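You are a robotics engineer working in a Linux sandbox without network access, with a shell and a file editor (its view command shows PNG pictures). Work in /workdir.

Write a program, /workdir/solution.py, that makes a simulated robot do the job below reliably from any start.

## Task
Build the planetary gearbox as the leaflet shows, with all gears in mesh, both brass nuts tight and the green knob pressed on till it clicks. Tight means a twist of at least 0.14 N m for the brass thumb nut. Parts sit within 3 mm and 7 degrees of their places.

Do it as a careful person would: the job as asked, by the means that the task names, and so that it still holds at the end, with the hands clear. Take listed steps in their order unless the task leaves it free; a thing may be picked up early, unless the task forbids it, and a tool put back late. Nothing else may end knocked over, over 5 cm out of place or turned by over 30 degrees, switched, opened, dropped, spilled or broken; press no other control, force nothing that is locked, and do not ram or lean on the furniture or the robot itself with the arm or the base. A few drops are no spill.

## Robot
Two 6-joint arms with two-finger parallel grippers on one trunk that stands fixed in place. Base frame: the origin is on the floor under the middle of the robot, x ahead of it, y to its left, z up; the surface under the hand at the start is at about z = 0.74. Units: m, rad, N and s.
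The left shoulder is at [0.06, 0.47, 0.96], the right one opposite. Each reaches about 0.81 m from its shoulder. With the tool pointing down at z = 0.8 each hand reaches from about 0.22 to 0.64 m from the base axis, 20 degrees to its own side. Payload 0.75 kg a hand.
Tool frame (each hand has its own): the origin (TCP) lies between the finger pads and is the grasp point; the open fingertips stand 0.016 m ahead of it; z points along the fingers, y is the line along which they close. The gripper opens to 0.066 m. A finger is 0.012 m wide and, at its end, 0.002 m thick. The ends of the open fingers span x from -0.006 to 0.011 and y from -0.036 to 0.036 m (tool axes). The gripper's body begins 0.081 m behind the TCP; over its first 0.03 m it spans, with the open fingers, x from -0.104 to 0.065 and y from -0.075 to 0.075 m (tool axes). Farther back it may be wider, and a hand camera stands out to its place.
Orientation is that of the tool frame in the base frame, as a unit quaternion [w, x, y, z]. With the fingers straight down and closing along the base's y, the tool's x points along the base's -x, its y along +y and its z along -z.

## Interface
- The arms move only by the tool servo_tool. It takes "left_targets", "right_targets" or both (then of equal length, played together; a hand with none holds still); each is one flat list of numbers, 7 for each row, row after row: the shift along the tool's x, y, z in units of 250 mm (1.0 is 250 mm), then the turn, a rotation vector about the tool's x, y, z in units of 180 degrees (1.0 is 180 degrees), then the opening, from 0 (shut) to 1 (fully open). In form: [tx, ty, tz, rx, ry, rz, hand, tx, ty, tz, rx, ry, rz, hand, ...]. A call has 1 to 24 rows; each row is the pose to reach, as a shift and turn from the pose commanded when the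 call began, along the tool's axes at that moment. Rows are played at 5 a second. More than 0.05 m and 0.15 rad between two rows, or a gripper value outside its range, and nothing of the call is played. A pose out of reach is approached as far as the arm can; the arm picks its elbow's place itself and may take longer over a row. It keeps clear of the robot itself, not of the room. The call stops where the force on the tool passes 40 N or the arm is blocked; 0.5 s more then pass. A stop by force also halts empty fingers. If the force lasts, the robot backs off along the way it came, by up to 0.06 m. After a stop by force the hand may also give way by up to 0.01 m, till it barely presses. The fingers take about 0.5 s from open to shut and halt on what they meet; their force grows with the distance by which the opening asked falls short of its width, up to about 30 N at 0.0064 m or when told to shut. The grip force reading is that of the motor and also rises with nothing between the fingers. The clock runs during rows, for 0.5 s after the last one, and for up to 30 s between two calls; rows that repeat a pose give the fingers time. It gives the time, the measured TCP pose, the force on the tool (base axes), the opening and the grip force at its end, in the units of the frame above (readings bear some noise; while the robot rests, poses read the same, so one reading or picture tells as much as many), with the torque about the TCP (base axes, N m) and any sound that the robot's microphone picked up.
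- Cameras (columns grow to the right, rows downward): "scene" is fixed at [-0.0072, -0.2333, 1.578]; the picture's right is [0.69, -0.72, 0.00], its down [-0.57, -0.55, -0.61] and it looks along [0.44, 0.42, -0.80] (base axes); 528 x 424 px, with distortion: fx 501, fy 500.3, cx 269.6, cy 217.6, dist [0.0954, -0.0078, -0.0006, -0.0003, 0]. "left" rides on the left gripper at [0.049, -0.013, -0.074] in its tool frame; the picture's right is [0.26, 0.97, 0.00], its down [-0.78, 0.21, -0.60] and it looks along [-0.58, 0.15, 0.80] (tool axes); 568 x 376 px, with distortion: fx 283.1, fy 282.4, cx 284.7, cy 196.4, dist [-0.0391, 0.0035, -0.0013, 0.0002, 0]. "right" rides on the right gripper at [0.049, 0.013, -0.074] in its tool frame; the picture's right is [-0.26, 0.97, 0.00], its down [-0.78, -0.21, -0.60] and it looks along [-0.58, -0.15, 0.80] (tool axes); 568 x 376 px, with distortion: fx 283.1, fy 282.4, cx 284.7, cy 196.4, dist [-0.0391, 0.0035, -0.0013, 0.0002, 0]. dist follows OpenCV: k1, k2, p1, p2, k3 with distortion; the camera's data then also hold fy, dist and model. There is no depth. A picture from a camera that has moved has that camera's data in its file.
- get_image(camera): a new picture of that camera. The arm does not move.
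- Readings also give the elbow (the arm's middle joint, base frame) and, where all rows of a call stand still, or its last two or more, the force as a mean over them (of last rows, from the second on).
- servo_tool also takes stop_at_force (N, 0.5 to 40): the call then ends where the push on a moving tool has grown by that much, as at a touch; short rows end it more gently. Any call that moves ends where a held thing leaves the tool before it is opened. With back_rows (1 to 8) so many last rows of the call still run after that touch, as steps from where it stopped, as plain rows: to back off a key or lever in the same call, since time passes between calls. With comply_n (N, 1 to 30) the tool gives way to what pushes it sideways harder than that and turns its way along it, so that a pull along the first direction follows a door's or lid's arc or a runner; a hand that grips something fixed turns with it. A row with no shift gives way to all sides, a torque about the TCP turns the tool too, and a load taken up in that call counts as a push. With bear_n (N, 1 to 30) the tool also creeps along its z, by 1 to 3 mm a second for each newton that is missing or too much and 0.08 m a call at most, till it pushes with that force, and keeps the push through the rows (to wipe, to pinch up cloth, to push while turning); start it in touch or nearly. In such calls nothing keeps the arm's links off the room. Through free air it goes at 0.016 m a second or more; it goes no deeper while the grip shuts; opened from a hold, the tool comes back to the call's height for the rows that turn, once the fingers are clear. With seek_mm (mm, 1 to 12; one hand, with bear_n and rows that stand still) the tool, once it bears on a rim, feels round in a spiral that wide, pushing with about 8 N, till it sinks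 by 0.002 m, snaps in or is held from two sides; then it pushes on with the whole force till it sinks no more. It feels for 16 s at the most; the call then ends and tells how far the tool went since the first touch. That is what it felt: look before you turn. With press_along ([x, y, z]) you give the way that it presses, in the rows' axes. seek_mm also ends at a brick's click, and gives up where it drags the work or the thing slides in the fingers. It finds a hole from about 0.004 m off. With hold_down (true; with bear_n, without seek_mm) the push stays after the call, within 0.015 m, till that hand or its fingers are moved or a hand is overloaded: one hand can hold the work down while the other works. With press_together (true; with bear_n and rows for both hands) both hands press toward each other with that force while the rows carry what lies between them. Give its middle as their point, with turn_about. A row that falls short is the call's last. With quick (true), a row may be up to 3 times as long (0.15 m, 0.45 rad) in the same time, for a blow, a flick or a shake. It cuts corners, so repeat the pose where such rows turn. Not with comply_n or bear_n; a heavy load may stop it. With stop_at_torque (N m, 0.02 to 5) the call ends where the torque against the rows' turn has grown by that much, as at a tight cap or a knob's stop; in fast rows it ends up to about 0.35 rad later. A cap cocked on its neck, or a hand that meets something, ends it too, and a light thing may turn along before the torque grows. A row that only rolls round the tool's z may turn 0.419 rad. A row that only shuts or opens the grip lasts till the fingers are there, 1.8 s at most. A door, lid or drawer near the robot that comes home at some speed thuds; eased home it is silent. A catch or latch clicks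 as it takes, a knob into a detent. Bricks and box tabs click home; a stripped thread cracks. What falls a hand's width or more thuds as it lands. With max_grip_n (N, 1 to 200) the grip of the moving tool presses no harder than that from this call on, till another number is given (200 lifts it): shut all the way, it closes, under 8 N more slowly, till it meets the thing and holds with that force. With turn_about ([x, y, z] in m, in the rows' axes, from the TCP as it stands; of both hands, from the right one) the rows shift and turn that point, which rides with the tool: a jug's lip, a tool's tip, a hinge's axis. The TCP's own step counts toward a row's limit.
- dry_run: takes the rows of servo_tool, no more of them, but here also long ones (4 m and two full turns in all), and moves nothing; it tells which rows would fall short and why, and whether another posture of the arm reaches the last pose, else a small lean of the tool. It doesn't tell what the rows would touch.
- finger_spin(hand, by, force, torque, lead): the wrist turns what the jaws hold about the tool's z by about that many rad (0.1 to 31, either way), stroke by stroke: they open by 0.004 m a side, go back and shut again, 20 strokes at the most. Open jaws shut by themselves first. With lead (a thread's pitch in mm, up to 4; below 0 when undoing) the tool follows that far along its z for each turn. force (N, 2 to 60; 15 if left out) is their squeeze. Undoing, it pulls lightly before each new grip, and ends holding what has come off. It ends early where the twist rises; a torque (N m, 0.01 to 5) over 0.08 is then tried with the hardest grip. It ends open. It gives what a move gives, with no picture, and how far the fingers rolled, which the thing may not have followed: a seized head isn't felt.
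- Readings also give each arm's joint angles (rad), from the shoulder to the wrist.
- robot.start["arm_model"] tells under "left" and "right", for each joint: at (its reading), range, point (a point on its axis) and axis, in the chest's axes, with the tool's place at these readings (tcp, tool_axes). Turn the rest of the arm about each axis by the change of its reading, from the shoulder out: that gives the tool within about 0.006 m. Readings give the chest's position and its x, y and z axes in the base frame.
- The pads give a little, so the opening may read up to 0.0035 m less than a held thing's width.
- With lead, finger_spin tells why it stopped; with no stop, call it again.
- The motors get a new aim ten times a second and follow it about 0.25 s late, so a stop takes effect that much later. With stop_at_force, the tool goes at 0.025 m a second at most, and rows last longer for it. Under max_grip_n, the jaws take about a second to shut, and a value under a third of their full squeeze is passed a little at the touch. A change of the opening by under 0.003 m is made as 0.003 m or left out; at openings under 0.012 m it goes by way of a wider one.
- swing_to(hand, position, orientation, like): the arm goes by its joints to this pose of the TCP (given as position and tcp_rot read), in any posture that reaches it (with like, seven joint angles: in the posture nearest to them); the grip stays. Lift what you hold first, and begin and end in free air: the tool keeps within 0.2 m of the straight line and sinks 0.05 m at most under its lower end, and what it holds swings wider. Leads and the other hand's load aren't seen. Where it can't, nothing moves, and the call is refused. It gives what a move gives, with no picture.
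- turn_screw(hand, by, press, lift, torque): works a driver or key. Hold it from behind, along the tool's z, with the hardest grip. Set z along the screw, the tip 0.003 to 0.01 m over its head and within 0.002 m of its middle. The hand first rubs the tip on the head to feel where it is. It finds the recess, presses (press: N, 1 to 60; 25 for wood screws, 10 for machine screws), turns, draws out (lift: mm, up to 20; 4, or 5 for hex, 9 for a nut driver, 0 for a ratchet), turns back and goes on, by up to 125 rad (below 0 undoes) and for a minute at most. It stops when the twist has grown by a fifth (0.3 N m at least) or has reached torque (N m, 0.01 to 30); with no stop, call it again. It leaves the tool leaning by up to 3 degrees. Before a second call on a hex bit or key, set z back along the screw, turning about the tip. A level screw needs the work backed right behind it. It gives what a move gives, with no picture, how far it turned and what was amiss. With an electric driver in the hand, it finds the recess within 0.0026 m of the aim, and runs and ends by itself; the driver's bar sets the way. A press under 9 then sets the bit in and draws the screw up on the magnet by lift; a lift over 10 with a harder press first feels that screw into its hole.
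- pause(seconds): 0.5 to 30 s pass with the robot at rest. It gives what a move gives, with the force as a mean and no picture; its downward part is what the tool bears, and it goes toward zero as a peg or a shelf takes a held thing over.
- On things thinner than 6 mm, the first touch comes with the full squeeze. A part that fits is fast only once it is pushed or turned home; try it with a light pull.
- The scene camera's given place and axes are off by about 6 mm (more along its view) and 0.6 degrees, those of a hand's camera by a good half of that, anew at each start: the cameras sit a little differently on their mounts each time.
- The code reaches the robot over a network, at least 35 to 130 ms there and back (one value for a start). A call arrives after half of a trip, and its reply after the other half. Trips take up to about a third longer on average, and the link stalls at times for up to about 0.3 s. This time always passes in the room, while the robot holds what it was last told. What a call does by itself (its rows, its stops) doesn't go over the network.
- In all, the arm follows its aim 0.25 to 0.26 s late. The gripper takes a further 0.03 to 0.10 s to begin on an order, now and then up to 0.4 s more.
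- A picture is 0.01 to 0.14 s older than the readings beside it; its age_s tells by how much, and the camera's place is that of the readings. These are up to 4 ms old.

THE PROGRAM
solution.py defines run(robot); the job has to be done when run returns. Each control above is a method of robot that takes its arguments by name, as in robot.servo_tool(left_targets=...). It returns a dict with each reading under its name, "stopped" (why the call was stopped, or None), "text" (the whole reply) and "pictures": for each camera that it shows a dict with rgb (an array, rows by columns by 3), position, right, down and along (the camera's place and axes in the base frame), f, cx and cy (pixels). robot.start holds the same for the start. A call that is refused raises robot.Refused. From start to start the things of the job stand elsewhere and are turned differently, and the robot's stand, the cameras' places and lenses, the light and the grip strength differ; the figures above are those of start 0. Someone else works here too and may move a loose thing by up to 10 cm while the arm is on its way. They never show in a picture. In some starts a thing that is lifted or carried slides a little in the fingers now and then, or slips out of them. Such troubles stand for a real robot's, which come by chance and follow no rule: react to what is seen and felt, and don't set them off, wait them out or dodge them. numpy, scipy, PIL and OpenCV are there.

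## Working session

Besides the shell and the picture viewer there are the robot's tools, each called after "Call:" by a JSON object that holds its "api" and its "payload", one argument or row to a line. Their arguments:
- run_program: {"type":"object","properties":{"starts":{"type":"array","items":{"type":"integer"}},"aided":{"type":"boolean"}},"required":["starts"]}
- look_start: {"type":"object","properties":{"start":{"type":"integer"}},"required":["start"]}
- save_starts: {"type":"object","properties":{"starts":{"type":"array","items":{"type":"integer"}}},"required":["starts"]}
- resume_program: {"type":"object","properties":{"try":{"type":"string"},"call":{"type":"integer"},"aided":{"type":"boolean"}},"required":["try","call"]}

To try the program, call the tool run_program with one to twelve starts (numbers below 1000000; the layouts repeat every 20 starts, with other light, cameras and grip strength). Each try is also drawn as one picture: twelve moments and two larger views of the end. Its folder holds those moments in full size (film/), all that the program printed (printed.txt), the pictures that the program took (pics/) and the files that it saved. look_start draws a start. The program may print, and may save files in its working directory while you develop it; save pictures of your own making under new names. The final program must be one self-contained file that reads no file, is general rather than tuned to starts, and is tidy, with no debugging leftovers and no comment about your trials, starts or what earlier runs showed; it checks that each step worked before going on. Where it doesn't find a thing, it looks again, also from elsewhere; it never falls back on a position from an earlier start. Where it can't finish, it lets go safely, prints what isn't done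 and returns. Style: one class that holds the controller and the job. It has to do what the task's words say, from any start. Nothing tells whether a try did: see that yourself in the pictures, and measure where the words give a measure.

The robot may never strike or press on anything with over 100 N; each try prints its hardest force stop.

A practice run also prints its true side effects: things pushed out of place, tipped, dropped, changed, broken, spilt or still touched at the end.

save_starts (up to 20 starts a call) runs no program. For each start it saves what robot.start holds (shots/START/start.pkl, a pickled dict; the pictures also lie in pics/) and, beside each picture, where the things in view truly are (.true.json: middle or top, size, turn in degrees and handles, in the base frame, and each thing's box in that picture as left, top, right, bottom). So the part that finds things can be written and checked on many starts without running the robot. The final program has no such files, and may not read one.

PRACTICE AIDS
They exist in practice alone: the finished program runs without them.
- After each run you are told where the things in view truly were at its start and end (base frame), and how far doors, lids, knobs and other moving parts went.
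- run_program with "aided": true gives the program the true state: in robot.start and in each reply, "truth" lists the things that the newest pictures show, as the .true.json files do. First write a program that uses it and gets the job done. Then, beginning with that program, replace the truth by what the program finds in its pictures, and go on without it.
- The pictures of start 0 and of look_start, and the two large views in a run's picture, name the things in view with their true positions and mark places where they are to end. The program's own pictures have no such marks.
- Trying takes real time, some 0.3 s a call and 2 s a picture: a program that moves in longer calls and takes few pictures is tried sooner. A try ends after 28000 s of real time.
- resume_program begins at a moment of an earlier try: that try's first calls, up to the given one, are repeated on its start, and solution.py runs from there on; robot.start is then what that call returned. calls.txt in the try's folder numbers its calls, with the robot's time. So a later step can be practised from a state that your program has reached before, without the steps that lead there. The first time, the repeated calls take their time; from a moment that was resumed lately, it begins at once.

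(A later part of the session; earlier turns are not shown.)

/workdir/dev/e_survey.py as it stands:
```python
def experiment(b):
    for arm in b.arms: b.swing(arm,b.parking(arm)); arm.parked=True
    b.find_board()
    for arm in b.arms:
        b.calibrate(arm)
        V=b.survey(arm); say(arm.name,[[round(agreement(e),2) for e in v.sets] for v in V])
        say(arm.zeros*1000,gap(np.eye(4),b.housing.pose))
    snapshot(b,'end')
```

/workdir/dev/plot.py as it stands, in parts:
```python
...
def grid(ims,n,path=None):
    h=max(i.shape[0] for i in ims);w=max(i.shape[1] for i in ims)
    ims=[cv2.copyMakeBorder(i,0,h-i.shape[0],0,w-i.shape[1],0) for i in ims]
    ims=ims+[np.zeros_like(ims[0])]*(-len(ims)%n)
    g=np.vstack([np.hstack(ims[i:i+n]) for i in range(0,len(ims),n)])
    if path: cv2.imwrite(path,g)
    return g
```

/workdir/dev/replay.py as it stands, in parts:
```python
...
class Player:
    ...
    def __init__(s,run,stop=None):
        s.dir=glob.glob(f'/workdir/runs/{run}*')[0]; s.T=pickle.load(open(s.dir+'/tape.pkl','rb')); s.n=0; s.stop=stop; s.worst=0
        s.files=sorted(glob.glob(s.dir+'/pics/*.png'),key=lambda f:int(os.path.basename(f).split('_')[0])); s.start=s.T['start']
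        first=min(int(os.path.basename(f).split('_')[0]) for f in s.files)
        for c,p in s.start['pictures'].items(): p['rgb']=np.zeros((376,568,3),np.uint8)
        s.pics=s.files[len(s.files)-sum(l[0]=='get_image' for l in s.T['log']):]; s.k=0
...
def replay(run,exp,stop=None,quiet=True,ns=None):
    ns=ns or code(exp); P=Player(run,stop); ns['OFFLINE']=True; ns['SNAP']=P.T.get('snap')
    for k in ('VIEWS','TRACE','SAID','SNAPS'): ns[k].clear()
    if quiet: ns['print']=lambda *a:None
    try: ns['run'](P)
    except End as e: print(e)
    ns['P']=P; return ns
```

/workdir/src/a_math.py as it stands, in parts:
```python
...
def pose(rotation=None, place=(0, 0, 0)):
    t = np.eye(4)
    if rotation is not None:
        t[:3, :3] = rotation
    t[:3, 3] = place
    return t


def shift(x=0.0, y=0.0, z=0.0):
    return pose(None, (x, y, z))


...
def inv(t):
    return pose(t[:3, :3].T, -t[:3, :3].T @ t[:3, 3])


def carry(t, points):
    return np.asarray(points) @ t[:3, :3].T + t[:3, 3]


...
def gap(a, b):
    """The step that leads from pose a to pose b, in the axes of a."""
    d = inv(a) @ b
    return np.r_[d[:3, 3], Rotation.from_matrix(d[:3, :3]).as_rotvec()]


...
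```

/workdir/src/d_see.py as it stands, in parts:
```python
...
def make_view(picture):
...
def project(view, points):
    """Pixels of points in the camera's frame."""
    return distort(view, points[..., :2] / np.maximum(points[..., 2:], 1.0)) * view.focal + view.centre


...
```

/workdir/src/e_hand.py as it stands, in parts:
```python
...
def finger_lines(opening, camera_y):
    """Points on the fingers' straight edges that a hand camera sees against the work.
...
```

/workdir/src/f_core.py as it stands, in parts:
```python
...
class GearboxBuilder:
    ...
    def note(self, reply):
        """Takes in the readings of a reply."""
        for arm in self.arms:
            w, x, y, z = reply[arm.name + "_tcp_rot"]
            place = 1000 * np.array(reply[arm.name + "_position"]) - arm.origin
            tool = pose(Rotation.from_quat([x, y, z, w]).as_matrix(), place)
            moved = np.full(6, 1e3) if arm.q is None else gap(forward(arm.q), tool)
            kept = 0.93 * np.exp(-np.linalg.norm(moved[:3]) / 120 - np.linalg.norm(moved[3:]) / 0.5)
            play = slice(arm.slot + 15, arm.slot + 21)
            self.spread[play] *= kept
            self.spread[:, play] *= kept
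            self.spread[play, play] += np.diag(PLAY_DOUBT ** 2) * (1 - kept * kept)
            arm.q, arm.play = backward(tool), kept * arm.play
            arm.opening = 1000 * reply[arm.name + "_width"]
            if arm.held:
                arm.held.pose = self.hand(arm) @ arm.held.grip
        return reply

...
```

Call:
{"api": "run_program", "payload": {
  "starts": [100,101,102,103,104,105,106,107,108,109],
  "aided": true
}}

```text
start 100: the program ran to its end; ended at 65 s after 51 calls; force stops 0; side effects: none; picture: runs/010_start100/film.png
truly, at the start (base frame, m): black ball bearing middle [0.417, 0.338, 0.756], turned -141.0 degrees; teal planet carrier middle [0.385, 0.493, 0.753], turned -149.0 degrees; steel planet axle middle [0.465, 0.373, 0.764], turned -114.0 degrees; orange planet gear middle [0.333, 0.175, 0.753], turned 175.0 degrees; steel planet axle middle [0.354, 0.391, 0.764], turned 77.0 degrees; orange planet gear middle [0.445, -0.005, 0.759], turned -90.0 degrees; steel planet axle middle [0.489, 0.478, 0.764], turned -87.0 degrees; orange planet gear middle [0.445, -0.06, 0.759], turned -90.0 degrees; grey ring gear middle [0.542, 0.365, 0.759], turned -90.0 degrees; yellow sun gear middle [0.441, -0.171, 0.762], turned -170.0 degrees; white gearbox cover middle [0.565, -0.018, 0.758], turned -117.0 degrees; brass thumb nut middle [0.336, 0.219, 0.746], turned 175.0 degrees; brass thumb nut middle [0.352, -0.02, 0.758], turned -16.0 degrees; green drive knob middle [0.359, -0.086, 0.759], turned -1.0 degrees; black gearbox housing middle [0.48, 0.17, 0.779], turned -90.0 degrees; gearbox kit board middle [0.48, 0.17, 0.75], turned -90.0 degrees
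truly, at the end (base frame, m): black ball bearing middle [0.417, 0.338, 0.756], turned -141.0 degrees; teal planet carrier middle [0.385, 0.493, 0.753], turned -149.0 degrees; steel planet axle middle [0.465, 0.373, 0.764], turned -114.0 degrees; orange planet gear middle [0.333, 0.175, 0.753], turned 175.0 degrees; steel planet axle middle [0.354, 0.391, 0.764], turned 77.0 degrees; orange planet gear middle [0.445, -0.005, 0.759], turned -90.0 degrees; steel planet axle middle [0.489, 0.478, 0.764], turned -87.0 degrees; orange planet gear middle [0.445, -0.06, 0.759], turned -90.0 degrees; grey ring gear middle [0.542, 0.365, 0.759], turned -90.0 degrees; yellow sun gear middle [0.441, -0.171, 0.762], turned -170.0 degrees; white gearbox cover middle [0.565, -0.018, 0.758], turned -117.0 degrees; brass thumb nut middle [0.336, 0.219, 0.746], turned 175.0 degrees; brass thumb nut middle [0.352, -0.02, 0.758], turned -16.0 degrees; green drive knob middle [0.359, -0.086, 0.759], turned -1.0 degrees; black gearbox housing middle [0.48, 0.17, 0.779], turned -90.0 degrees; gearbox kit board middle [0.48, 0.17, 0.75], turned -90.0 degrees
calls 51 cpu 4

start 101: the program ran to its end; ended at 68 s after 51 calls; force stops 0; side effects: none; picture: runs/010_start101/film.png
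truly, at the start (base frame, m): black ball bearing middle [0.539, 0.305, 0.744], turned -107.0 degrees; teal planet carrier middle [0.453, 0.267, 0.76], turned 88.0 degrees; steel planet axle middle [0.53, 0.09, 0.764], turned -21.0 degrees; orange planet gear middle [0.459, -0.164, 0.759], turned -11.0 degrees; steel planet axle middle [0.426, -0.009, 0.745], turned -88.0 degrees; orange planet gear middle [0.531, -0.195, 0.759], turned -70.0 degrees; steel planet axle middle [0.432, 0.041, 0.745], turned 91.0 degrees; orange planet gear middle [0.542, -0.273, 0.759], turned 85.0 degrees; grey ring gear middle [0.634, 0.188, 0.759], turned 83.0 degrees; yellow sun gear middle [0.507, -0.383, 0.763], turned -83.0 degrees; white gearbox cover middle [0.642, -0.225, 0.758], turned -90.0 degrees; brass thumb nut middle [0.411, -0.056, 0.746], turned 10.0 degrees; brass thumb nut middle [0.436, -0.247, 0.749], turned -2.0 degrees; green drive knob middle [0.434, -0.338, 0.753], turned 147.0 degrees; black gearbox housing middle [0.58, -0.03, 0.779], turned -90.0 degrees; gearbox kit board middle [0.58, -0.03, 0.75], turned -90.0 degrees
truly, at the end (base frame, m): black ball bearing middle [0.539, 0.305, 0.744], turned -107.0 degrees; teal planet carrier middle [0.453, 0.267, 0.76], turned 88.0 degrees; steel planet axle middle [0.53, 0.09, 0.764], turned -21.0 degrees; orange planet gear middle [0.459, -0.164, 0.759], turned -11.0 degrees; steel planet axle middle [0.426, -0.009, 0.745], turned -88.0 degrees; orange planet gear middle [0.531, -0.195, 0.759], turned -70.0 degrees; steel planet axle middle [0.432, 0.041, 0.745], turned 91.0 degrees; orange planet gear middle [0.542, -0.273, 0.759], turned 85.0 degrees; grey ring gear middle [0.634, 0.188, 0.759],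 turned 83.0 degrees; yellow sun gear middle [0.507, -0.383, 0.763], turned -83.0 degrees; white gearbox cover middle [0.642, -0.225, 0.758], turned -90.0 degrees; brass thumb nut middle [0.411, -0.056, 0.746], turned 10.0 degrees; brass thumb nut middle [0.436, -0.247, 0.749], turned -2.0 degrees; green drive knob middle [0.434, -0.338, 0.753], turned 147.0 degrees; black gearbox housing middle [0.58, -0.03, 0.779], turned -90.0 degrees; gearbox kit board middle [0.58, -0.03, 0.75], turned -90.0 degrees
calls 51 cpu 4

start 102: the program ran to its end; ended at 68 s after 51 calls; force stops 0; side effects: none; picture: runs/010_start102/film.png
truly, at the start (base frame, m): black ball bearing middle [0.39, 0.182, 0.756], turned 21.0 degrees; teal planet carrier middle [0.286, 0.288, 0.75], turned 98.0 degrees; steel planet axle middle [0.278, 0.216, 0.745], turned -79.0 degrees; orange planet gear middle [0.294, 0.056, 0.756], turned 142.0 degrees; steel planet axle middle [0.395, 0.217, 0.764], turned 73.0 degrees; orange planet gear middle [0.395, -0.105, 0.759], turned -90.0 degrees; steel planet axle middle [0.441, 0.218, 0.764], turned -116.0 degrees; orange planet gear middle [0.395, -0.16, 0.759], turned -90.0 degrees; grey ring gear middle [0.484, 0.319, 0.759], turned -25.0 degrees; yellow sun gear middle [0.382, -0.32, 0.753], turned 171.0 degrees; white gearbox cover middle [0.513, -0.151, 0.758], turned -16.0 degrees; brass thumb nut middle [0.461, -0.043, 0.758], turned -172.0 degrees; brass thumb nut middle [0.281, -0.153, 0.746], turned -102.0 degrees; green drive knob middle [0.348, -0.211, 0.759], turned 179.0 degrees; black gearbox housing middle [0.43, 0.07, 0.779], turned -90.0 degrees; gearbox kit board middle [0.43, 0.07, 0.75],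 turned -90.0 degrees
truly, at the end (base frame, m): black ball bearing middle [0.39, 0.182, 0.756], turned 21.0 degrees; teal planet carrier middle [0.286, 0.288, 0.75], turned 98.0 degrees; steel planet axle middle [0.278, 0.216, 0.745], turned -79.0 degrees; orange planet gear middle [0.294, 0.056, 0.756], turned 142.0 degrees; steel planet axle middle [0.395, 0.217, 0.764], turned 73.0 degrees; orange planet gear middle [0.395, -0.105, 0.759], turned -90.0 degrees; steel planet axle middle [0.441, 0.218, 0.764], turned -116.0 degrees; orange planet gear middle [0.395, -0.16, 0.759], turned -90.0 degrees; grey ring gear middle [0.484, 0.319, 0.759], turned -25.0 degrees; yellow sun gear middle [0.382, -0.32, 0.753], turned 171.0 degrees; white gearbox cover middle [0.513, -0.151, 0.758], turned -16.0 degrees; brass thumb nut middle [0.461, -0.043, 0.758], turned -172.0 degrees; brass thumb nut middle [0.281, -0.153, 0.746], turned -102.0 degrees; green drive knob middle [0.348, -0.211, 0.759], turned 179.0 degrees; black gearbox housing middle [0.43, 0.07, 0.779], turned -90.0 degrees; gearbox kit board middle [0.43, 0.07, 0.75], turned -90.0 degrees
calls 51 cpu 4

start 103: the program ran to its end; ended at 68 s after 51 calls; force stops 0; side effects: none; picture: runs/010_start103/film.png
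truly, at the start (base frame, m): black ball bearing middle [0.295, 0.188, 0.752], turned -175.0 degrees; teal planet carrier middle [0.341, 0.35, 0.76], turned 6.0 degrees; steel planet axle middle [0.369, 0.176, 0.764], turned 114.0 degrees; orange planet gear middle [0.285, 0.026, 0.753], turned -158.0 degrees; steel planet axle middle [0.387, 0.248, 0.764], turned 117.0 degrees; orange planet gear middle [0.395, -0.105, 0.759], turned -90.0 degrees; steel planet axle middle [0.374, 0.408, 0.752], turned -31.0 degrees; orange planet gear middle [0.28, -0.123, 0.747], turned -153.0 degrees; grey ring gear middle [0.511, 0.342, 0.759], turned 85.0 degrees; yellow sun gear middle [0.373, -0.276, 0.763], turned -112.0 degrees; white gearbox cover middle [0.492, -0.125, 0.758], turned -90.0 degrees; brass thumb nut middle [0.374, -0.042, 0.758], turned 99.0 degrees; brass thumb nut middle [0.342, -0.149, 0.758], turned -13.0 degrees; green drive knob middle [0.282, -0.203, 0.747], turned 146.0 degrees; black gearbox housing middle [0.43, 0.07, 0.779], turned -90.0 degrees; gearbox kit board middle [0.43, 0.07, 0.75], turned -90.0 degrees
truly, at the end (base frame, m): black ball bearing middle [0.295, 0.188, 0.752], turned -175.0 degrees; teal planet carrier middle [0.341, 0.35, 0.76], turned 6.0 degrees; steel planet axle middle [0.369, 0.176, 0.764], turned 114.0 degrees; orange planet gear middle [0.285, 0.026, 0.753], turned -158.0 degrees; steel planet axle middle [0.387, 0.248, 0.764], turned 117.0 degrees; orange planet gear middle [0.395, -0.105, 0.759], turned -90.0 degrees; steel planet axle middle [0.374, 0.408, 0.752], turned -31.0 degrees; orange planet gear middle [0.28, -0.123, 0.747], turned -153.0 degrees; grey ring gear middle [0.511, 0.342, 0.759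], turned 85.0 degrees; yellow sun gear middle [0.373, -0.276, 0.763], turned -112.0 degrees; white gearbox cover middle [0.492, -0.125, 0.758], turned -90.0 degrees; brass thumb nut middle [0.374, -0.042, 0.758], turned 99.0 degrees; brass thumb nut middle [0.342, -0.149, 0.758], turned -13.0 degrees; green drive knob middle [0.282, -0.203, 0.747], turned 146.0 degrees; black gearbox housing middle [0.43, 0.07, 0.779], turned -90.0 degrees; gearbox kit board middle [0.43, 0.07, 0.75], turned -90.0 degrees
calls 51 cpu 4

start 104: the program ran to its end; ended at 73 s after 53 calls; force stops 0; side effects: none; picture: runs/010_start104/film.png
truly, at the start (base frame, m): black ball bearing middle [0.465, 0.132, 0.756], turned 77.0 degrees; teal planet carrier middle [0.387, 0.128, 0.749], turned 167.0 degrees; steel planet axle middle [0.518, 0.296, 0.752], turned -96.0 degrees; orange planet gear middle [0.495, -0.15, 0.759], turned -90.0 degrees; steel planet axle middle [0.39, 0.014, 0.752], turned 32.0 degrees; orange planet gear middle [0.44, -0.297, 0.759], turned -68.0 degrees; steel planet axle middle [0.555, 0.075, 0.764], turned 145.0 degrees; orange planet gear middle [0.495, -0.26, 0.759], turned -90.0 degrees; grey ring gear middle [0.618, 0.174, 0.759], turned 155.0 degrees; yellow sun gear middle [0.515, -0.4, 0.763], turned 159.0 degrees; white gearbox cover middle [0.592, -0.225, 0.758], turned -90.0 degrees; brass thumb nut middle [0.435, -0.131, 0.758], turned 47.0 degrees; brass thumb nut middle [0.386, -0.269, 0.746], turned -178.0 degrees; green drive knob middle [0.394, -0.209, 0.756], turned -2.0 degrees; black gearbox housing middle [0.53, -0.03, 0.779], turned -90.0 degrees; gearbox kit board middle [0.53, -0.03, 0.75],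 turned -90.0 degrees
truly, at the end (base frame, m): black ball bearing middle [0.465, 0.132, 0.756], turned 77.0 degrees; teal planet carrier middle [0.387, 0.128, 0.749], turned 167.0 degrees; steel planet axle middle [0.518, 0.296, 0.752], turned -96.0 degrees; orange planet gear middle [0.495, -0.15, 0.759], turned -90.0 degrees; steel planet axle middle [0.39, 0.014, 0.752], turned 32.0 degrees; orange planet gear middle [0.44, -0.297, 0.759], turned -68.0 degrees; steel planet axle middle [0.555, 0.075, 0.764], turned 145.0 degrees; orange planet gear middle [0.495, -0.26, 0.759], turned -90.0 degrees; grey ring gear middle [0.618, 0.174, 0.759], turned 155.0 degrees; yellow sun gear middle [0.515, -0.4, 0.763], turned 159.0 degrees; white gearbox cover middle [0.592, -0.225, 0.758], turned -90.0 degrees; brass thumb nut middle [0.435, -0.131, 0.758], turned 47.0 degrees; brass thumb nut middle [0.386, -0.269, 0.746], turned -178.0 degrees; green drive knob middle [0.394, -0.209, 0.756], turned -2.0 degrees; black gearbox housing middle [0.53, -0.03, 0.779], turned -90.0 degrees; gearbox kit board middle [0.53, -0.03, 0.75], turned -90.0 degrees
calls 53 cpu 4

start 105: the program ran to its end; ended at 72 s after 53 calls; force stops 0; side effects: none; picture: runs/010_start105/film.png
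truly, at the start (base frame, m): black ball bearing middle [0.55, 0.358, 0.756], turned -19.0 degrees; teal planet carrier middle [0.473, 0.386, 0.76], turned 11.0 degrees; steel planet axle middle [0.529, 0.312, 0.764], turned -135.0 degrees; orange planet gear middle [0.468, 0.193, 0.759], turned 90.0 degrees; steel planet axle middle [0.48, 0.244, 0.764], turned 34.0 degrees; orange planet gear middle [0.495, -0.105, 0.759], turned -90.0 degrees; steel planet axle middle [0.395, 0.139, 0.752], turned -123.0 degrees; orange planet gear middle [0.495, -0.16, 0.759], turned -90.0 degrees; grey ring gear middle [0.632, 0.265, 0.759], turned 177.0 degrees; yellow sun gear middle [0.412, -0.235, 0.775], turned 13.0 degrees; white gearbox cover middle [0.617, -0.134, 0.758], turned 151.0 degrees; brass thumb nut middle [0.361, 0.033, 0.746], turned -164.0 degrees; brass thumb nut middle [0.432, -0.115, 0.758], turned -90.0 degrees; green drive knob middle [0.423, -0.172, 0.759], turned 173.0 degrees; black gearbox housing middle [0.53, 0.07, 0.779], turned -90.0 degrees; gearbox kit board middle [0.53, 0.07, 0.75], turned -90.0 degrees
truly, at the end (base frame, m): black ball bearing middle [0.55, 0.358, 0.756], turned -19.0 degrees; teal planet carrier middle [0.473, 0.386, 0.76], turned 11.0 degrees; steel planet axle middle [0.529, 0.312, 0.764], turned -135.0 degrees; orange planet gear middle [0.468, 0.193, 0.759], turned 90.0 degrees; steel planet axle middle [0.48, 0.244, 0.764], turned 34.0 degrees; orange planet gear middle [0.495, -0.105, 0.759], turned -90.0 degrees; steel planet axle middle [0.395, 0.139, 0.752], turned -123.0 degrees; orange planet gear middle [0.495, -0.16, 0.759], turned -90.0 degrees; grey ring gear middle [0.632, 0.265, 0.759], turned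 177.0 degrees; yellow sun gear middle [0.412, -0.235, 0.775], turned 13.0 degrees; white gearbox cover middle [0.617, -0.134, 0.758], turned 151.0 degrees; brass thumb nut middle [0.361, 0.033, 0.746], turned -164.0 degrees; brass thumb nut middle [0.432, -0.115, 0.758], turned -90.0 degrees; black gearbox housing middle [0.53, 0.07, 0.779], turned -90.0 degrees; gearbox kit board middle [0.53, 0.07, 0.75], turned -90.0 degrees; leaflet middle [0.823, 0.044, 0.873], turned -90.0 degrees
calls 53 cpu 4

start 106: the program ran to its end; ended at 70 s after 52 calls; force stops 0; side effects: none; picture: runs/010_start106/film.png
truly, at the start (base frame, m): black ball bearing middle [0.596, 0.426, 0.756], turned 56.0 degrees; teal planet carrier middle [0.454, 0.246, 0.76], turned -174.0 degrees; steel planet axle middle [0.405, 0.375, 0.745], turned 87.0 degrees; orange planet gear middle [0.537, 0.01, 0.759], turned -169.0 degrees; steel planet axle middle [0.563, 0.226, 0.764], turned -117.0 degrees; orange planet gear middle [0.545, -0.055, 0.759], turned -90.0 degrees; steel planet axle middle [0.439, 0.084, 0.752], turned 101.0 degrees; orange planet gear middle [0.525, -0.129, 0.759], turned -126.0 degrees; grey ring gear middle [0.642, 0.315, 0.759], turned -90.0 degrees; yellow sun gear middle [0.473, -0.191, 0.775], turned -82.0 degrees; white gearbox cover middle [0.642, -0.075, 0.758], turned -90.0 degrees; brass thumb nut middle [0.477, 0.004, 0.758], turned 83.0 degrees; brass thumb nut middle [0.436, -0.143, 0.746], turned 87.0 degrees; green drive knob middle [0.433, -0.086, 0.753], turned -123.0 degrees; black gearbox housing middle [0.58, 0.12, 0.779], turned -90.0 degrees
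truly, at the end (base frame, m): black ball bearing middle [0.596, 0.426, 0.756], turned 56.0 degrees; teal planet carrier middle [0.454, 0.246, 0.76], turned -174.0 degrees; steel planet axle middle [0.405, 0.375, 0.745], turned 87.0 degrees; orange planet gear middle [0.537, 0.01, 0.759], turned -169.0 degrees; steel planet axle middle [0.563, 0.226, 0.764], turned -117.0 degrees; orange planet gear middle [0.545, -0.055, 0.759], turned -90.0 degrees; steel planet axle middle [0.439, 0.084, 0.752], turned 101.0 degrees; orange planet gear middle [0.525, -0.129, 0.759], turned -126.0 degrees; grey ring gear middle [0.642, 0.315, 0.759], turned -90.0 degrees; yellow sun gear middle [0.473, -0.191, 0.775], turned -82.0 degrees; white gearbox cover middle [0.642, -0.075, 0.758], turned -90.0 degrees; brass thumb nut middle [0.477, 0.004, 0.758], turned 83.0 degrees; brass thumb nut middle [0.436, -0.143, 0.746], turned 87.0 degrees; green drive knob middle [0.433, -0.086, 0.753], turned -123.0 degrees; black gearbox housing middle [0.58, 0.12, 0.779], turned -90.0 degrees; gearbox kit board middle [0.58, 0.12, 0.75], turned -90.0 degrees
calls 52 cpu 4

start 107: the program ran to its end; ended at 75 s after 53 calls; force stops 0; side effects: none; picture: runs/010_start107/film.png
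truly, at the start (base frame, m): black ball bearing middle [0.535, 0.215, 0.756], turned -90.0 degrees; teal planet carrier middle [0.468, 0.399, 0.752], turned -138.0 degrees; steel planet axle middle [0.434, 0.071, 0.745], turned 142.0 degrees; orange planet gear middle [0.545, -0.05, 0.759], turned -90.0 degrees; steel planet axle middle [0.461, 0.279, 0.764], turned -37.0 degrees; orange planet gear middle [0.55, -0.161, 0.759], turned 156.0 degrees; steel planet axle middle [0.534, 0.173, 0.764], turned -5.0 degrees; orange planet gear middle [0.49, -0.114, 0.759], turned 42.0 degrees; grey ring gear middle [0.649, 0.236, 0.759], turned 11.0 degrees; yellow sun gear middle [0.598, -0.29, 0.763], turned 154.0 degrees; white gearbox cover middle [0.669, -0.147, 0.758], turned -58.0 degrees; brass thumb nut middle [0.459, -0.038, 0.758], turned -10.0 degrees; brass thumb nut middle [0.441, -0.076, 0.749], turned 91.0 degrees; green drive knob middle [0.473, -0.188, 0.759], turned -2.0 degrees; black gearbox housing middle [0.58, 0.07, 0.779], turned -90.0 degrees; gearbox kit board middle [0.58, 0.07, 0.75], turned -90.0 degrees
truly, at the end (base frame, m): black ball bearing middle [0.535, 0.215, 0.756], turned -90.0 degrees; teal planet carrier middle [0.468, 0.399, 0.752], turned -138.0 degrees; steel planet axle middle [0.434, 0.071, 0.745], turned 142.0 degrees; orange planet gear middle [0.545, -0.05, 0.759], turned -90.0 degrees; steel planet axle middle [0.461, 0.279, 0.764], turned -37.0 degrees; orange planet gear middle [0.55, -0.161, 0.759], turned 156.0 degrees; steel planet axle middle [0.534, 0.173, 0.764], turned -5.0 degrees; orange planet gear middle [0.49, -0.114, 0.759], turned 42.0 degrees; grey ring gear middle [0.649, 0.236, 0.759], turned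 11.0 degrees; yellow sun gear middle [0.598, -0.29, 0.763], turned 154.0 degrees; white gearbox cover middle [0.669, -0.147, 0.758], turned -58.0 degrees; brass thumb nut middle [0.459, -0.038, 0.758], turned -10.0 degrees; brass thumb nut middle [0.441, -0.076, 0.749], turned 91.0 degrees; green drive knob middle [0.473, -0.188, 0.759], turned -2.0 degrees; black gearbox housing middle [0.58, 0.07, 0.779], turned -90.0 degrees; gearbox kit board middle [0.58, 0.07, 0.75], turned -90.0 degrees
calls 53 cpu 4

start 108: the program ran to its end; ended at 71 s after 53 calls; force stops 0; side effects: none; picture: runs/010_start108/film.png
truly, at the start (base frame, m): black ball bearing middle [0.475, 0.193, 0.756], turned 27.0 degrees; teal planet carrier middle [0.49, 0.396, 0.76], turned -3.0 degrees; steel planet axle middle [0.571, 0.382, 0.764], turned 81.0 degrees; orange planet gear middle [0.389, 0.029, 0.754], turned 12.0 degrees; steel planet axle middle [0.413, 0.397, 0.752], turned 48.0 degrees; orange planet gear middle [0.437, -0.179, 0.759], turned 149.0 degrees; steel planet axle middle [0.413, 0.37, 0.764], turned 74.0 degrees; orange planet gear middle [0.606, -0.182, 0.759], turned 31.0 degrees; grey ring gear middle [0.627, 0.221, 0.759], turned -176.0 degrees; yellow sun gear middle [0.416, -0.282, 0.763], turned 53.0 degrees; white gearbox cover middle [0.629, -0.083, 0.758], turned 180.0 degrees; brass thumb nut middle [0.391, -0.041, 0.75], turned 105.0 degrees; brass thumb nut middle [0.385, -0.214, 0.746], turned 162.0 degrees; green drive knob middle [0.39, -0.118, 0.754], turned -107.0 degrees; black gearbox housing middle [0.53, 0.07, 0.779], turned -90.0 degrees; gearbox kit board middle [0.53, 0.07, 0.75], turned -90.0 degrees
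truly, at the end (base frame, m): black ball bearing middle [0.475, 0.193, 0.756], turned 27.0 degrees; teal planet carrier middle [0.49, 0.396, 0.76], turned -3.0 degrees; steel planet axle middle [0.571, 0.382, 0.764], turned 81.0 degrees; orange planet gear middle [0.389, 0.029, 0.754], turned 12.0 degrees; steel planet axle middle [0.413, 0.397, 0.752], turned 48.0 degrees; steel planet axle middle [0.413, 0.37, 0.764], turned 74.0 degrees; grey ring gear middle [0.627, 0.221, 0.759], turned -176.0 degrees; white gearbox cover middle [0.629, -0.083, 0.758], turned 180.0 degrees; brass thumb nut middle [0.391, -0.041, 0.75], turned 105.0 degrees; green drive knob middle [0.39, -0.118, 0.754], turned -107.0 degrees; black gearbox housing middle [0.53, 0.07, 0.779], turned -90.0 degrees; gearbox kit board middle [0.53, 0.07, 0.75], turned -90.0 degrees; leaflet middle [0.833, 0.092, 0.873], turned -91.0 degrees
calls 53 cpu 4

start 109: the program ran to its end; ended at 69 s after 52 calls; force stops 0; side effects: none; picture: runs/010_start109/film.png
truly, at the start (base frame, m): black ball bearing middle [0.366, 0.331, 0.756], turned 91.0 degrees; teal planet carrier middle [0.375, 0.258, 0.762], turned -33.0 degrees; steel planet axle middle [0.451, 0.309, 0.764], turned -76.0 degrees; orange planet gear middle [0.395, -0.1, 0.759], turned -90.0 degrees; steel planet axle middle [0.277, 0.212, 0.745], turned -111.0 degrees; orange planet gear middle [0.375, -0.203, 0.759], turned -45.0 degrees; steel planet axle middle [0.29, 0.321, 0.752], turned -127.0 degrees; orange planet gear middle [0.276, -0.134, 0.747], turned -105.0 degrees; grey ring gear middle [0.492, 0.215, 0.759], turned -90.0 degrees; yellow sun gear middle [0.323, -0.358, 0.757],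 turned 2.0 degrees; white gearbox cover middle [0.52, -0.224, 0.758], turned 63.0 degrees; brass thumb nut middle [0.308, -0.089, 0.758], turned -176.0 degrees; brass thumb nut middle [0.288, -0.241, 0.746], turned 116.0 degrees; green drive knob middle [0.321, -0.196, 0.759], turned 85.0 degrees; black gearbox housing middle [0.43, 0.02, 0.779], turned -90.0 degrees; gearbox kit board middle [0.43, 0.02, 0.75], turned -90.0 degrees
truly, at the end (base frame, m): teal planet carrier middle [0.375, 0.258, 0.762], turned -33.0 degrees; orange planet gear middle [0.395, -0.1, 0.759], turned -90.0 degrees; steel planet axle middle [0.277, 0.212, 0.745], turned -111.0 degrees; orange planet gear middle [0.375, -0.203, 0.759], turned -45.0 degrees; orange planet gear middle [0.276, -0.134, 0.747], turned -105.0 degrees; grey ring gear middle [0.492, 0.215, 0.759], turned -90.0 degrees; white gearbox cover middle [0.52, -0.224, 0.758], turned 63.0 degrees; brass thumb nut middle [0.308, -0.089, 0.758], turned -176.0 degrees; brass thumb nut middle [0.288, -0.241, 0.746], turned 116.0 degrees; green drive knob middle [0.321, -0.196, 0.759], turned 85.0 degrees; black gearbox housing middle [0.43, 0.02, 0.779], turned -90.0 degrees; gearbox kit board middle [0.43, 0.02, 0.75], turned -90.0 degrees; leaflet middle [0.734, -0.029, 0.873], turned -94.0 degrees; blue cloth middle [0.614, 0.465, 0.763], its own corners [[0.537, 0.489, 0.741], [0.544, 0.376, 0.747], [0.691, 0.499, 0.741], [0.598, 0.527, 0.758]], 21% lying open
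calls 52 cpu 4
```

```bash
cd /workdir; for s in 100 101 102 103 104 105 106 107 108 109; do grep -E "board|calib|STOP" runs/010_start$s/said.txt | cut -c1-110 | tr '\n' '|' | sed 's/  */ /g'; echo; done | cut -c1-290; cat > dev/t13.py <<'E'
from replay import *
import time
t=time.time(); ns=replay('010_start108','e_survey.py'); print(time.time()-t)
V=ns['VIEWS']; V=[V[0]]+V[5:12]+V[16:23]
grid([np.ascontiguousarray((255*(v.image[::-1,::-1,::-1]/255)**.8).astype(np.uint8)[:376]) for v in V[1:9]+V[:1]],3,'v/a.png')
E
python dev/t13.py
```

```text
[3] board [474.06 185.81 752. ] 0.00 750.23 [0.61, 0.72]|[12] calib left [282, 282, 282, 282] [ -0.97 -13.81 -9.07 3.03 0.42 -0.77] [ 42.93 -12.83 -91.09] [0.96 |[37] calib right [316, 212, 181, 130] [-36.07 5.48 1.22 3.09 4.12 -3.6 ] [ 42.6 9.43 -86.89] [1.02|
[3] board [583.59 -29.4 752. ] 0.00 747.18 [0.45, 0.27]|[12] calib left [252, 251, 252, 251] [-0.79 -4.72 2.49 -1.15 -0.39 -2.08] [ 44.72 -11.86 -85.83] [0.99 1.02 1|[37] calib right [250, 252, 248, 247] [-13.6 7.93 -4.27 3.77 1.99 -3.07] [ 47.93 17.02 -92.99] [0.96|
[3] board [418.32 81.46 752. ] 0.00 754.97 [0.13, 0.02]|[12] calib left [306, 307, 308, 305] [-17.77 -9.49 -2.84 -2.36 0.37 -1.66] [ 47.8 -14.31 -94.88] [0.97 |[37] calib right [247, 247, 248, 241] [-13.07 22.51 3.29 1.01 -1.27 -1.88] [ 44.27 11.45 -87.42] [0.91|
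[3] board [427.68 70.2 752. ] 0.00 749.91 [0.31, 0.53]|[12] calib left [298, 301, 300, 300] [-3.46 13.06 -2.4 2.81 3.19 2.77] [ 45.64 -12.27 -87.22] [0.84 0.84 0|[37] calib right [255, 258, 256, 256] [ 8.7 -0.29 1.76 -3.76 -3.4 1.83] [ 44.62 12.76 -86.26] [0.85 0.85 |
[3] board [518.05 -41.39 752. ] -0.01 747.08 [0.66, 0.7]|[13] calib left [315, 312, 313, 309] [ 7.08 5.93 2.67 -1.29 -1.71 0.14] [ 42.68 -12.35 -88.77] [0.97 1.01 1|[39] calib right [265, 263, 264, 262] [12.8 8.61 -5.33 1.46 0.24 -1.01] [ 46.93 12.34 -90.47] [0.96 0.99 |
[3] board [540.02 71.56 752. ] -0.00 734.20 [0.38, 0.51]|[13] calib left [261, 259, 261, 260] [ 1.32 -14.98 1.5 -2.19 1.04 -2.29] [ 48.54 -12.94 -91.66] [1.06 |[39] calib right [302, 299, 300, 299] [ 6.34 -14.39 1.68 -1.01 -1.5 2.85] [ 40.88 8.68 -79.02] [1.1 |
[3] board [583.38 115.28 752. ] -0.00 751.59 [0.67, 0.7]|[13] calib left [286, 285, 287, 285] [11.22 4.05 -4.04 3.58 -1.41 0.33] [ 40.23 -11.71 -86.41] [0.83 0.91 0|[38] calib right [319, 317, 316, 254] [-10.12 -0.21 0.04 0.31 6.15 -4.63] [ 45.62 16.35 -92.6 ] [0.92|
[3] board [584.77 73.35 752. ] -0.01 745.76 [0.74, 0.75]|[13] calib left [298, 298, 298, 298] [ 3.38 -2.36 -3.56 1.78 -0.69 1.25] [ 43.83 -12.47 -87.35] [1.12 1.11 1|[39] calib right [291, 293, 293, 290] [-8.65 3.78 -6.26 2.01 -3.21 1.06] [ 43.3 13.21 -88.88] [1. 1.02 |
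[3] board [519.41 68.11 752. ] 0.00 752.05 [0.46, 0.67]|[13] calib left [268, 269, 268, 269] [-0.23 11.16 -4.03 2.48 -1.5 0.81] [ 46.27 -13.72 -92.68] [0.79 0.81 0|[39] calib right [268, 270, 271, 259] [-15.67 20.48 -3.41 4.05 2.96 -2.9 ] [ 44.17 15.02 -90.64] [0.83|
[3] board [431.54 14.31 752. ] -0.00 740.07 [0.57, 0.69]|[13] calib left [318, 316, 318, 317] [ 5.84 -0.98 -2.62 0.91 -0.44 -1.84] [ 41.77 -12.51 -86.47] [0.9 0.91 0|[38] calib right [308, 306, 306, 306] [11.21 -6.1 1.39 -3.48 -2.65 2.92] [ 43.97 15.03 -87.36] [1.13 1.13 |
4.273407697677612
```

View /workdir/v/a.png

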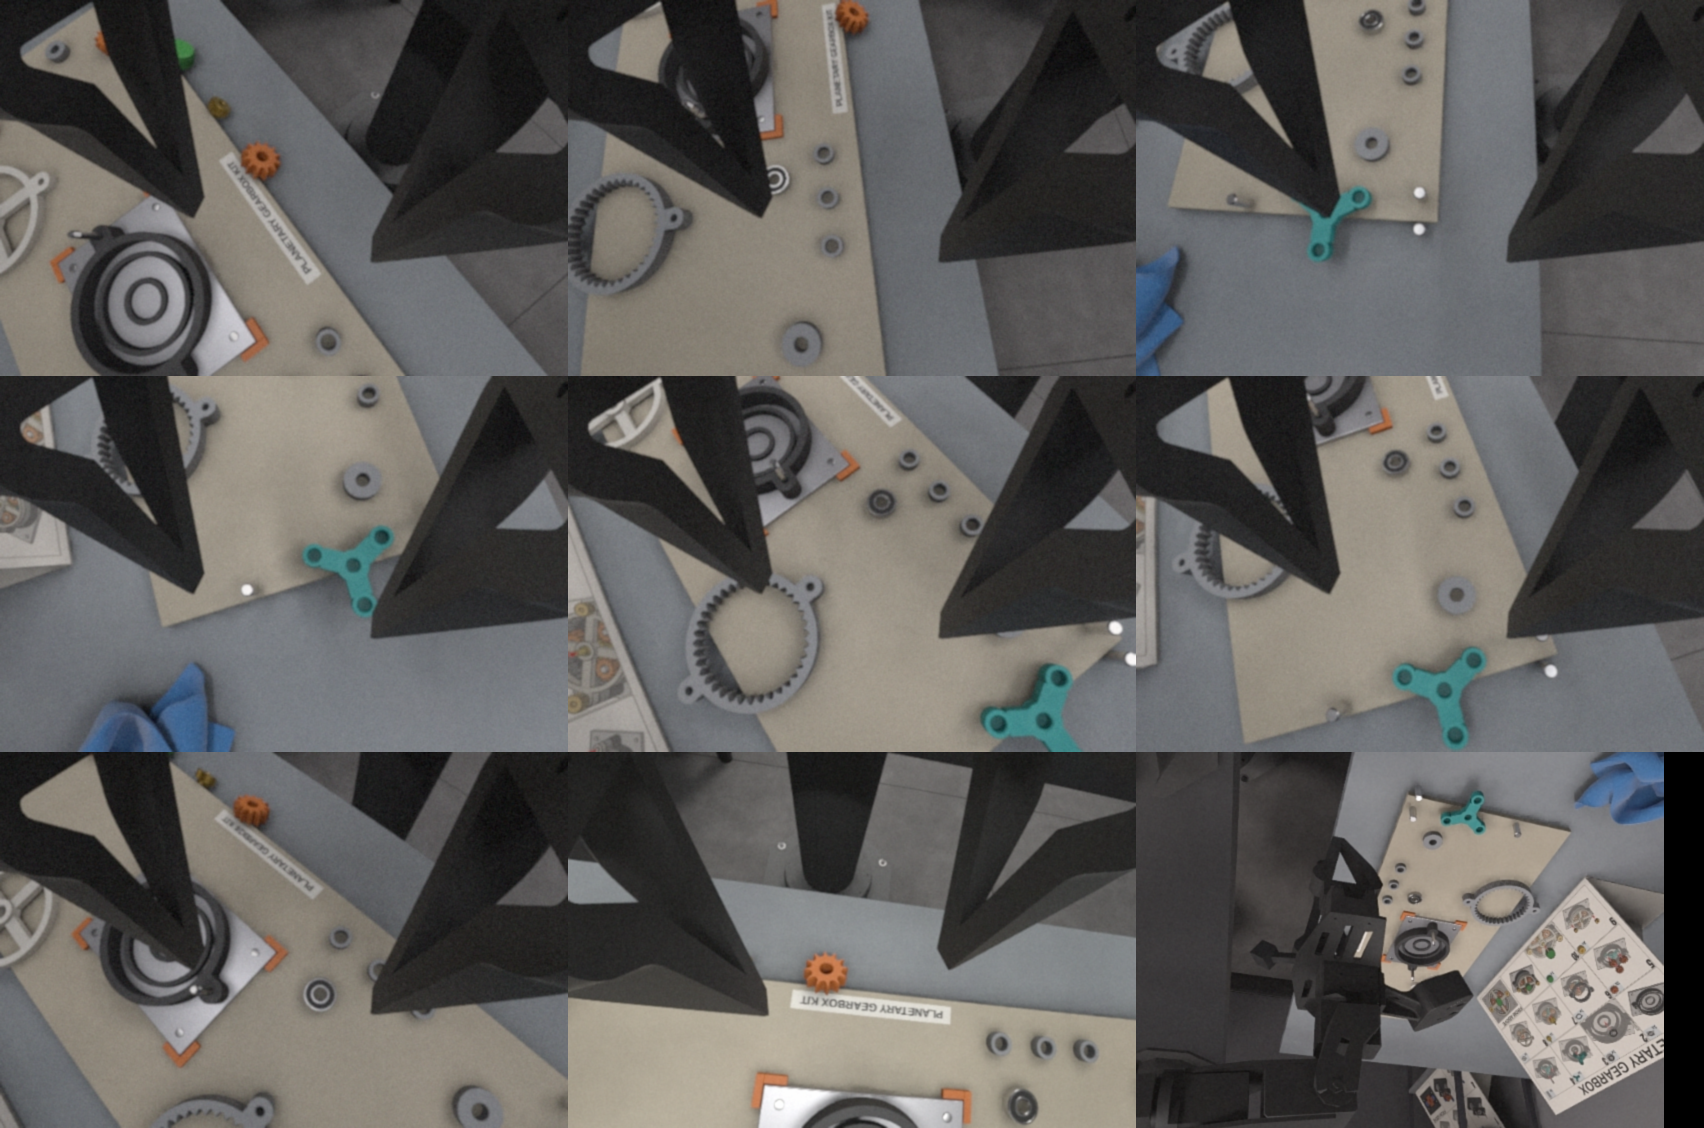

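```bash
cd /workdir; cat > dev/t14.py <<'E'
from replay import *
ims=[]
for run,i0 in (('010_start105',12),('010_start106',1)):
    ns=replay(run,'e_survey.py'); globals().update({k:v for k,v in ns.items() if k!='run'})
    V=VIEWS[i0:i0+4]; arm=V[0].arm
    p=P.start; tool=pose(Rotation.from_quat(np.roll(p[arm.name+'_tcp_rot'],-1)).as_matrix(),1000*np.array(p[arm.name+'_position'])); g=shift(z=-16)@inv(tool)@make_view(p['pictures'][arm.name]).pose
    print(g[:3,3],arm.mount[:3,3],gap(g,arm.mount)*[1,1,1,57,57,57],[v.opening for v in V])
    for v in (V[0],V[1],V[3]):
        im=np.ascontiguousarray((255*(v.image[:,:,::-1]/255)**.6).astype(np.uint8))
        for M,c in ((g,(0,0,255)),(arm.mount,(0,255,0))):
            for q in project(v,carry(inv(M),finger_lines(v.opening,g[1,3])[:,:3])): cv2.circle(im,tuple(np.round(q*16).astype(int)),16,c,-1,cv2.LINE_AA,4)
        ims.append(im)
grid(ims,3,'v/a.png')
E
python dev/t14.py
```

```text
(no output)
```

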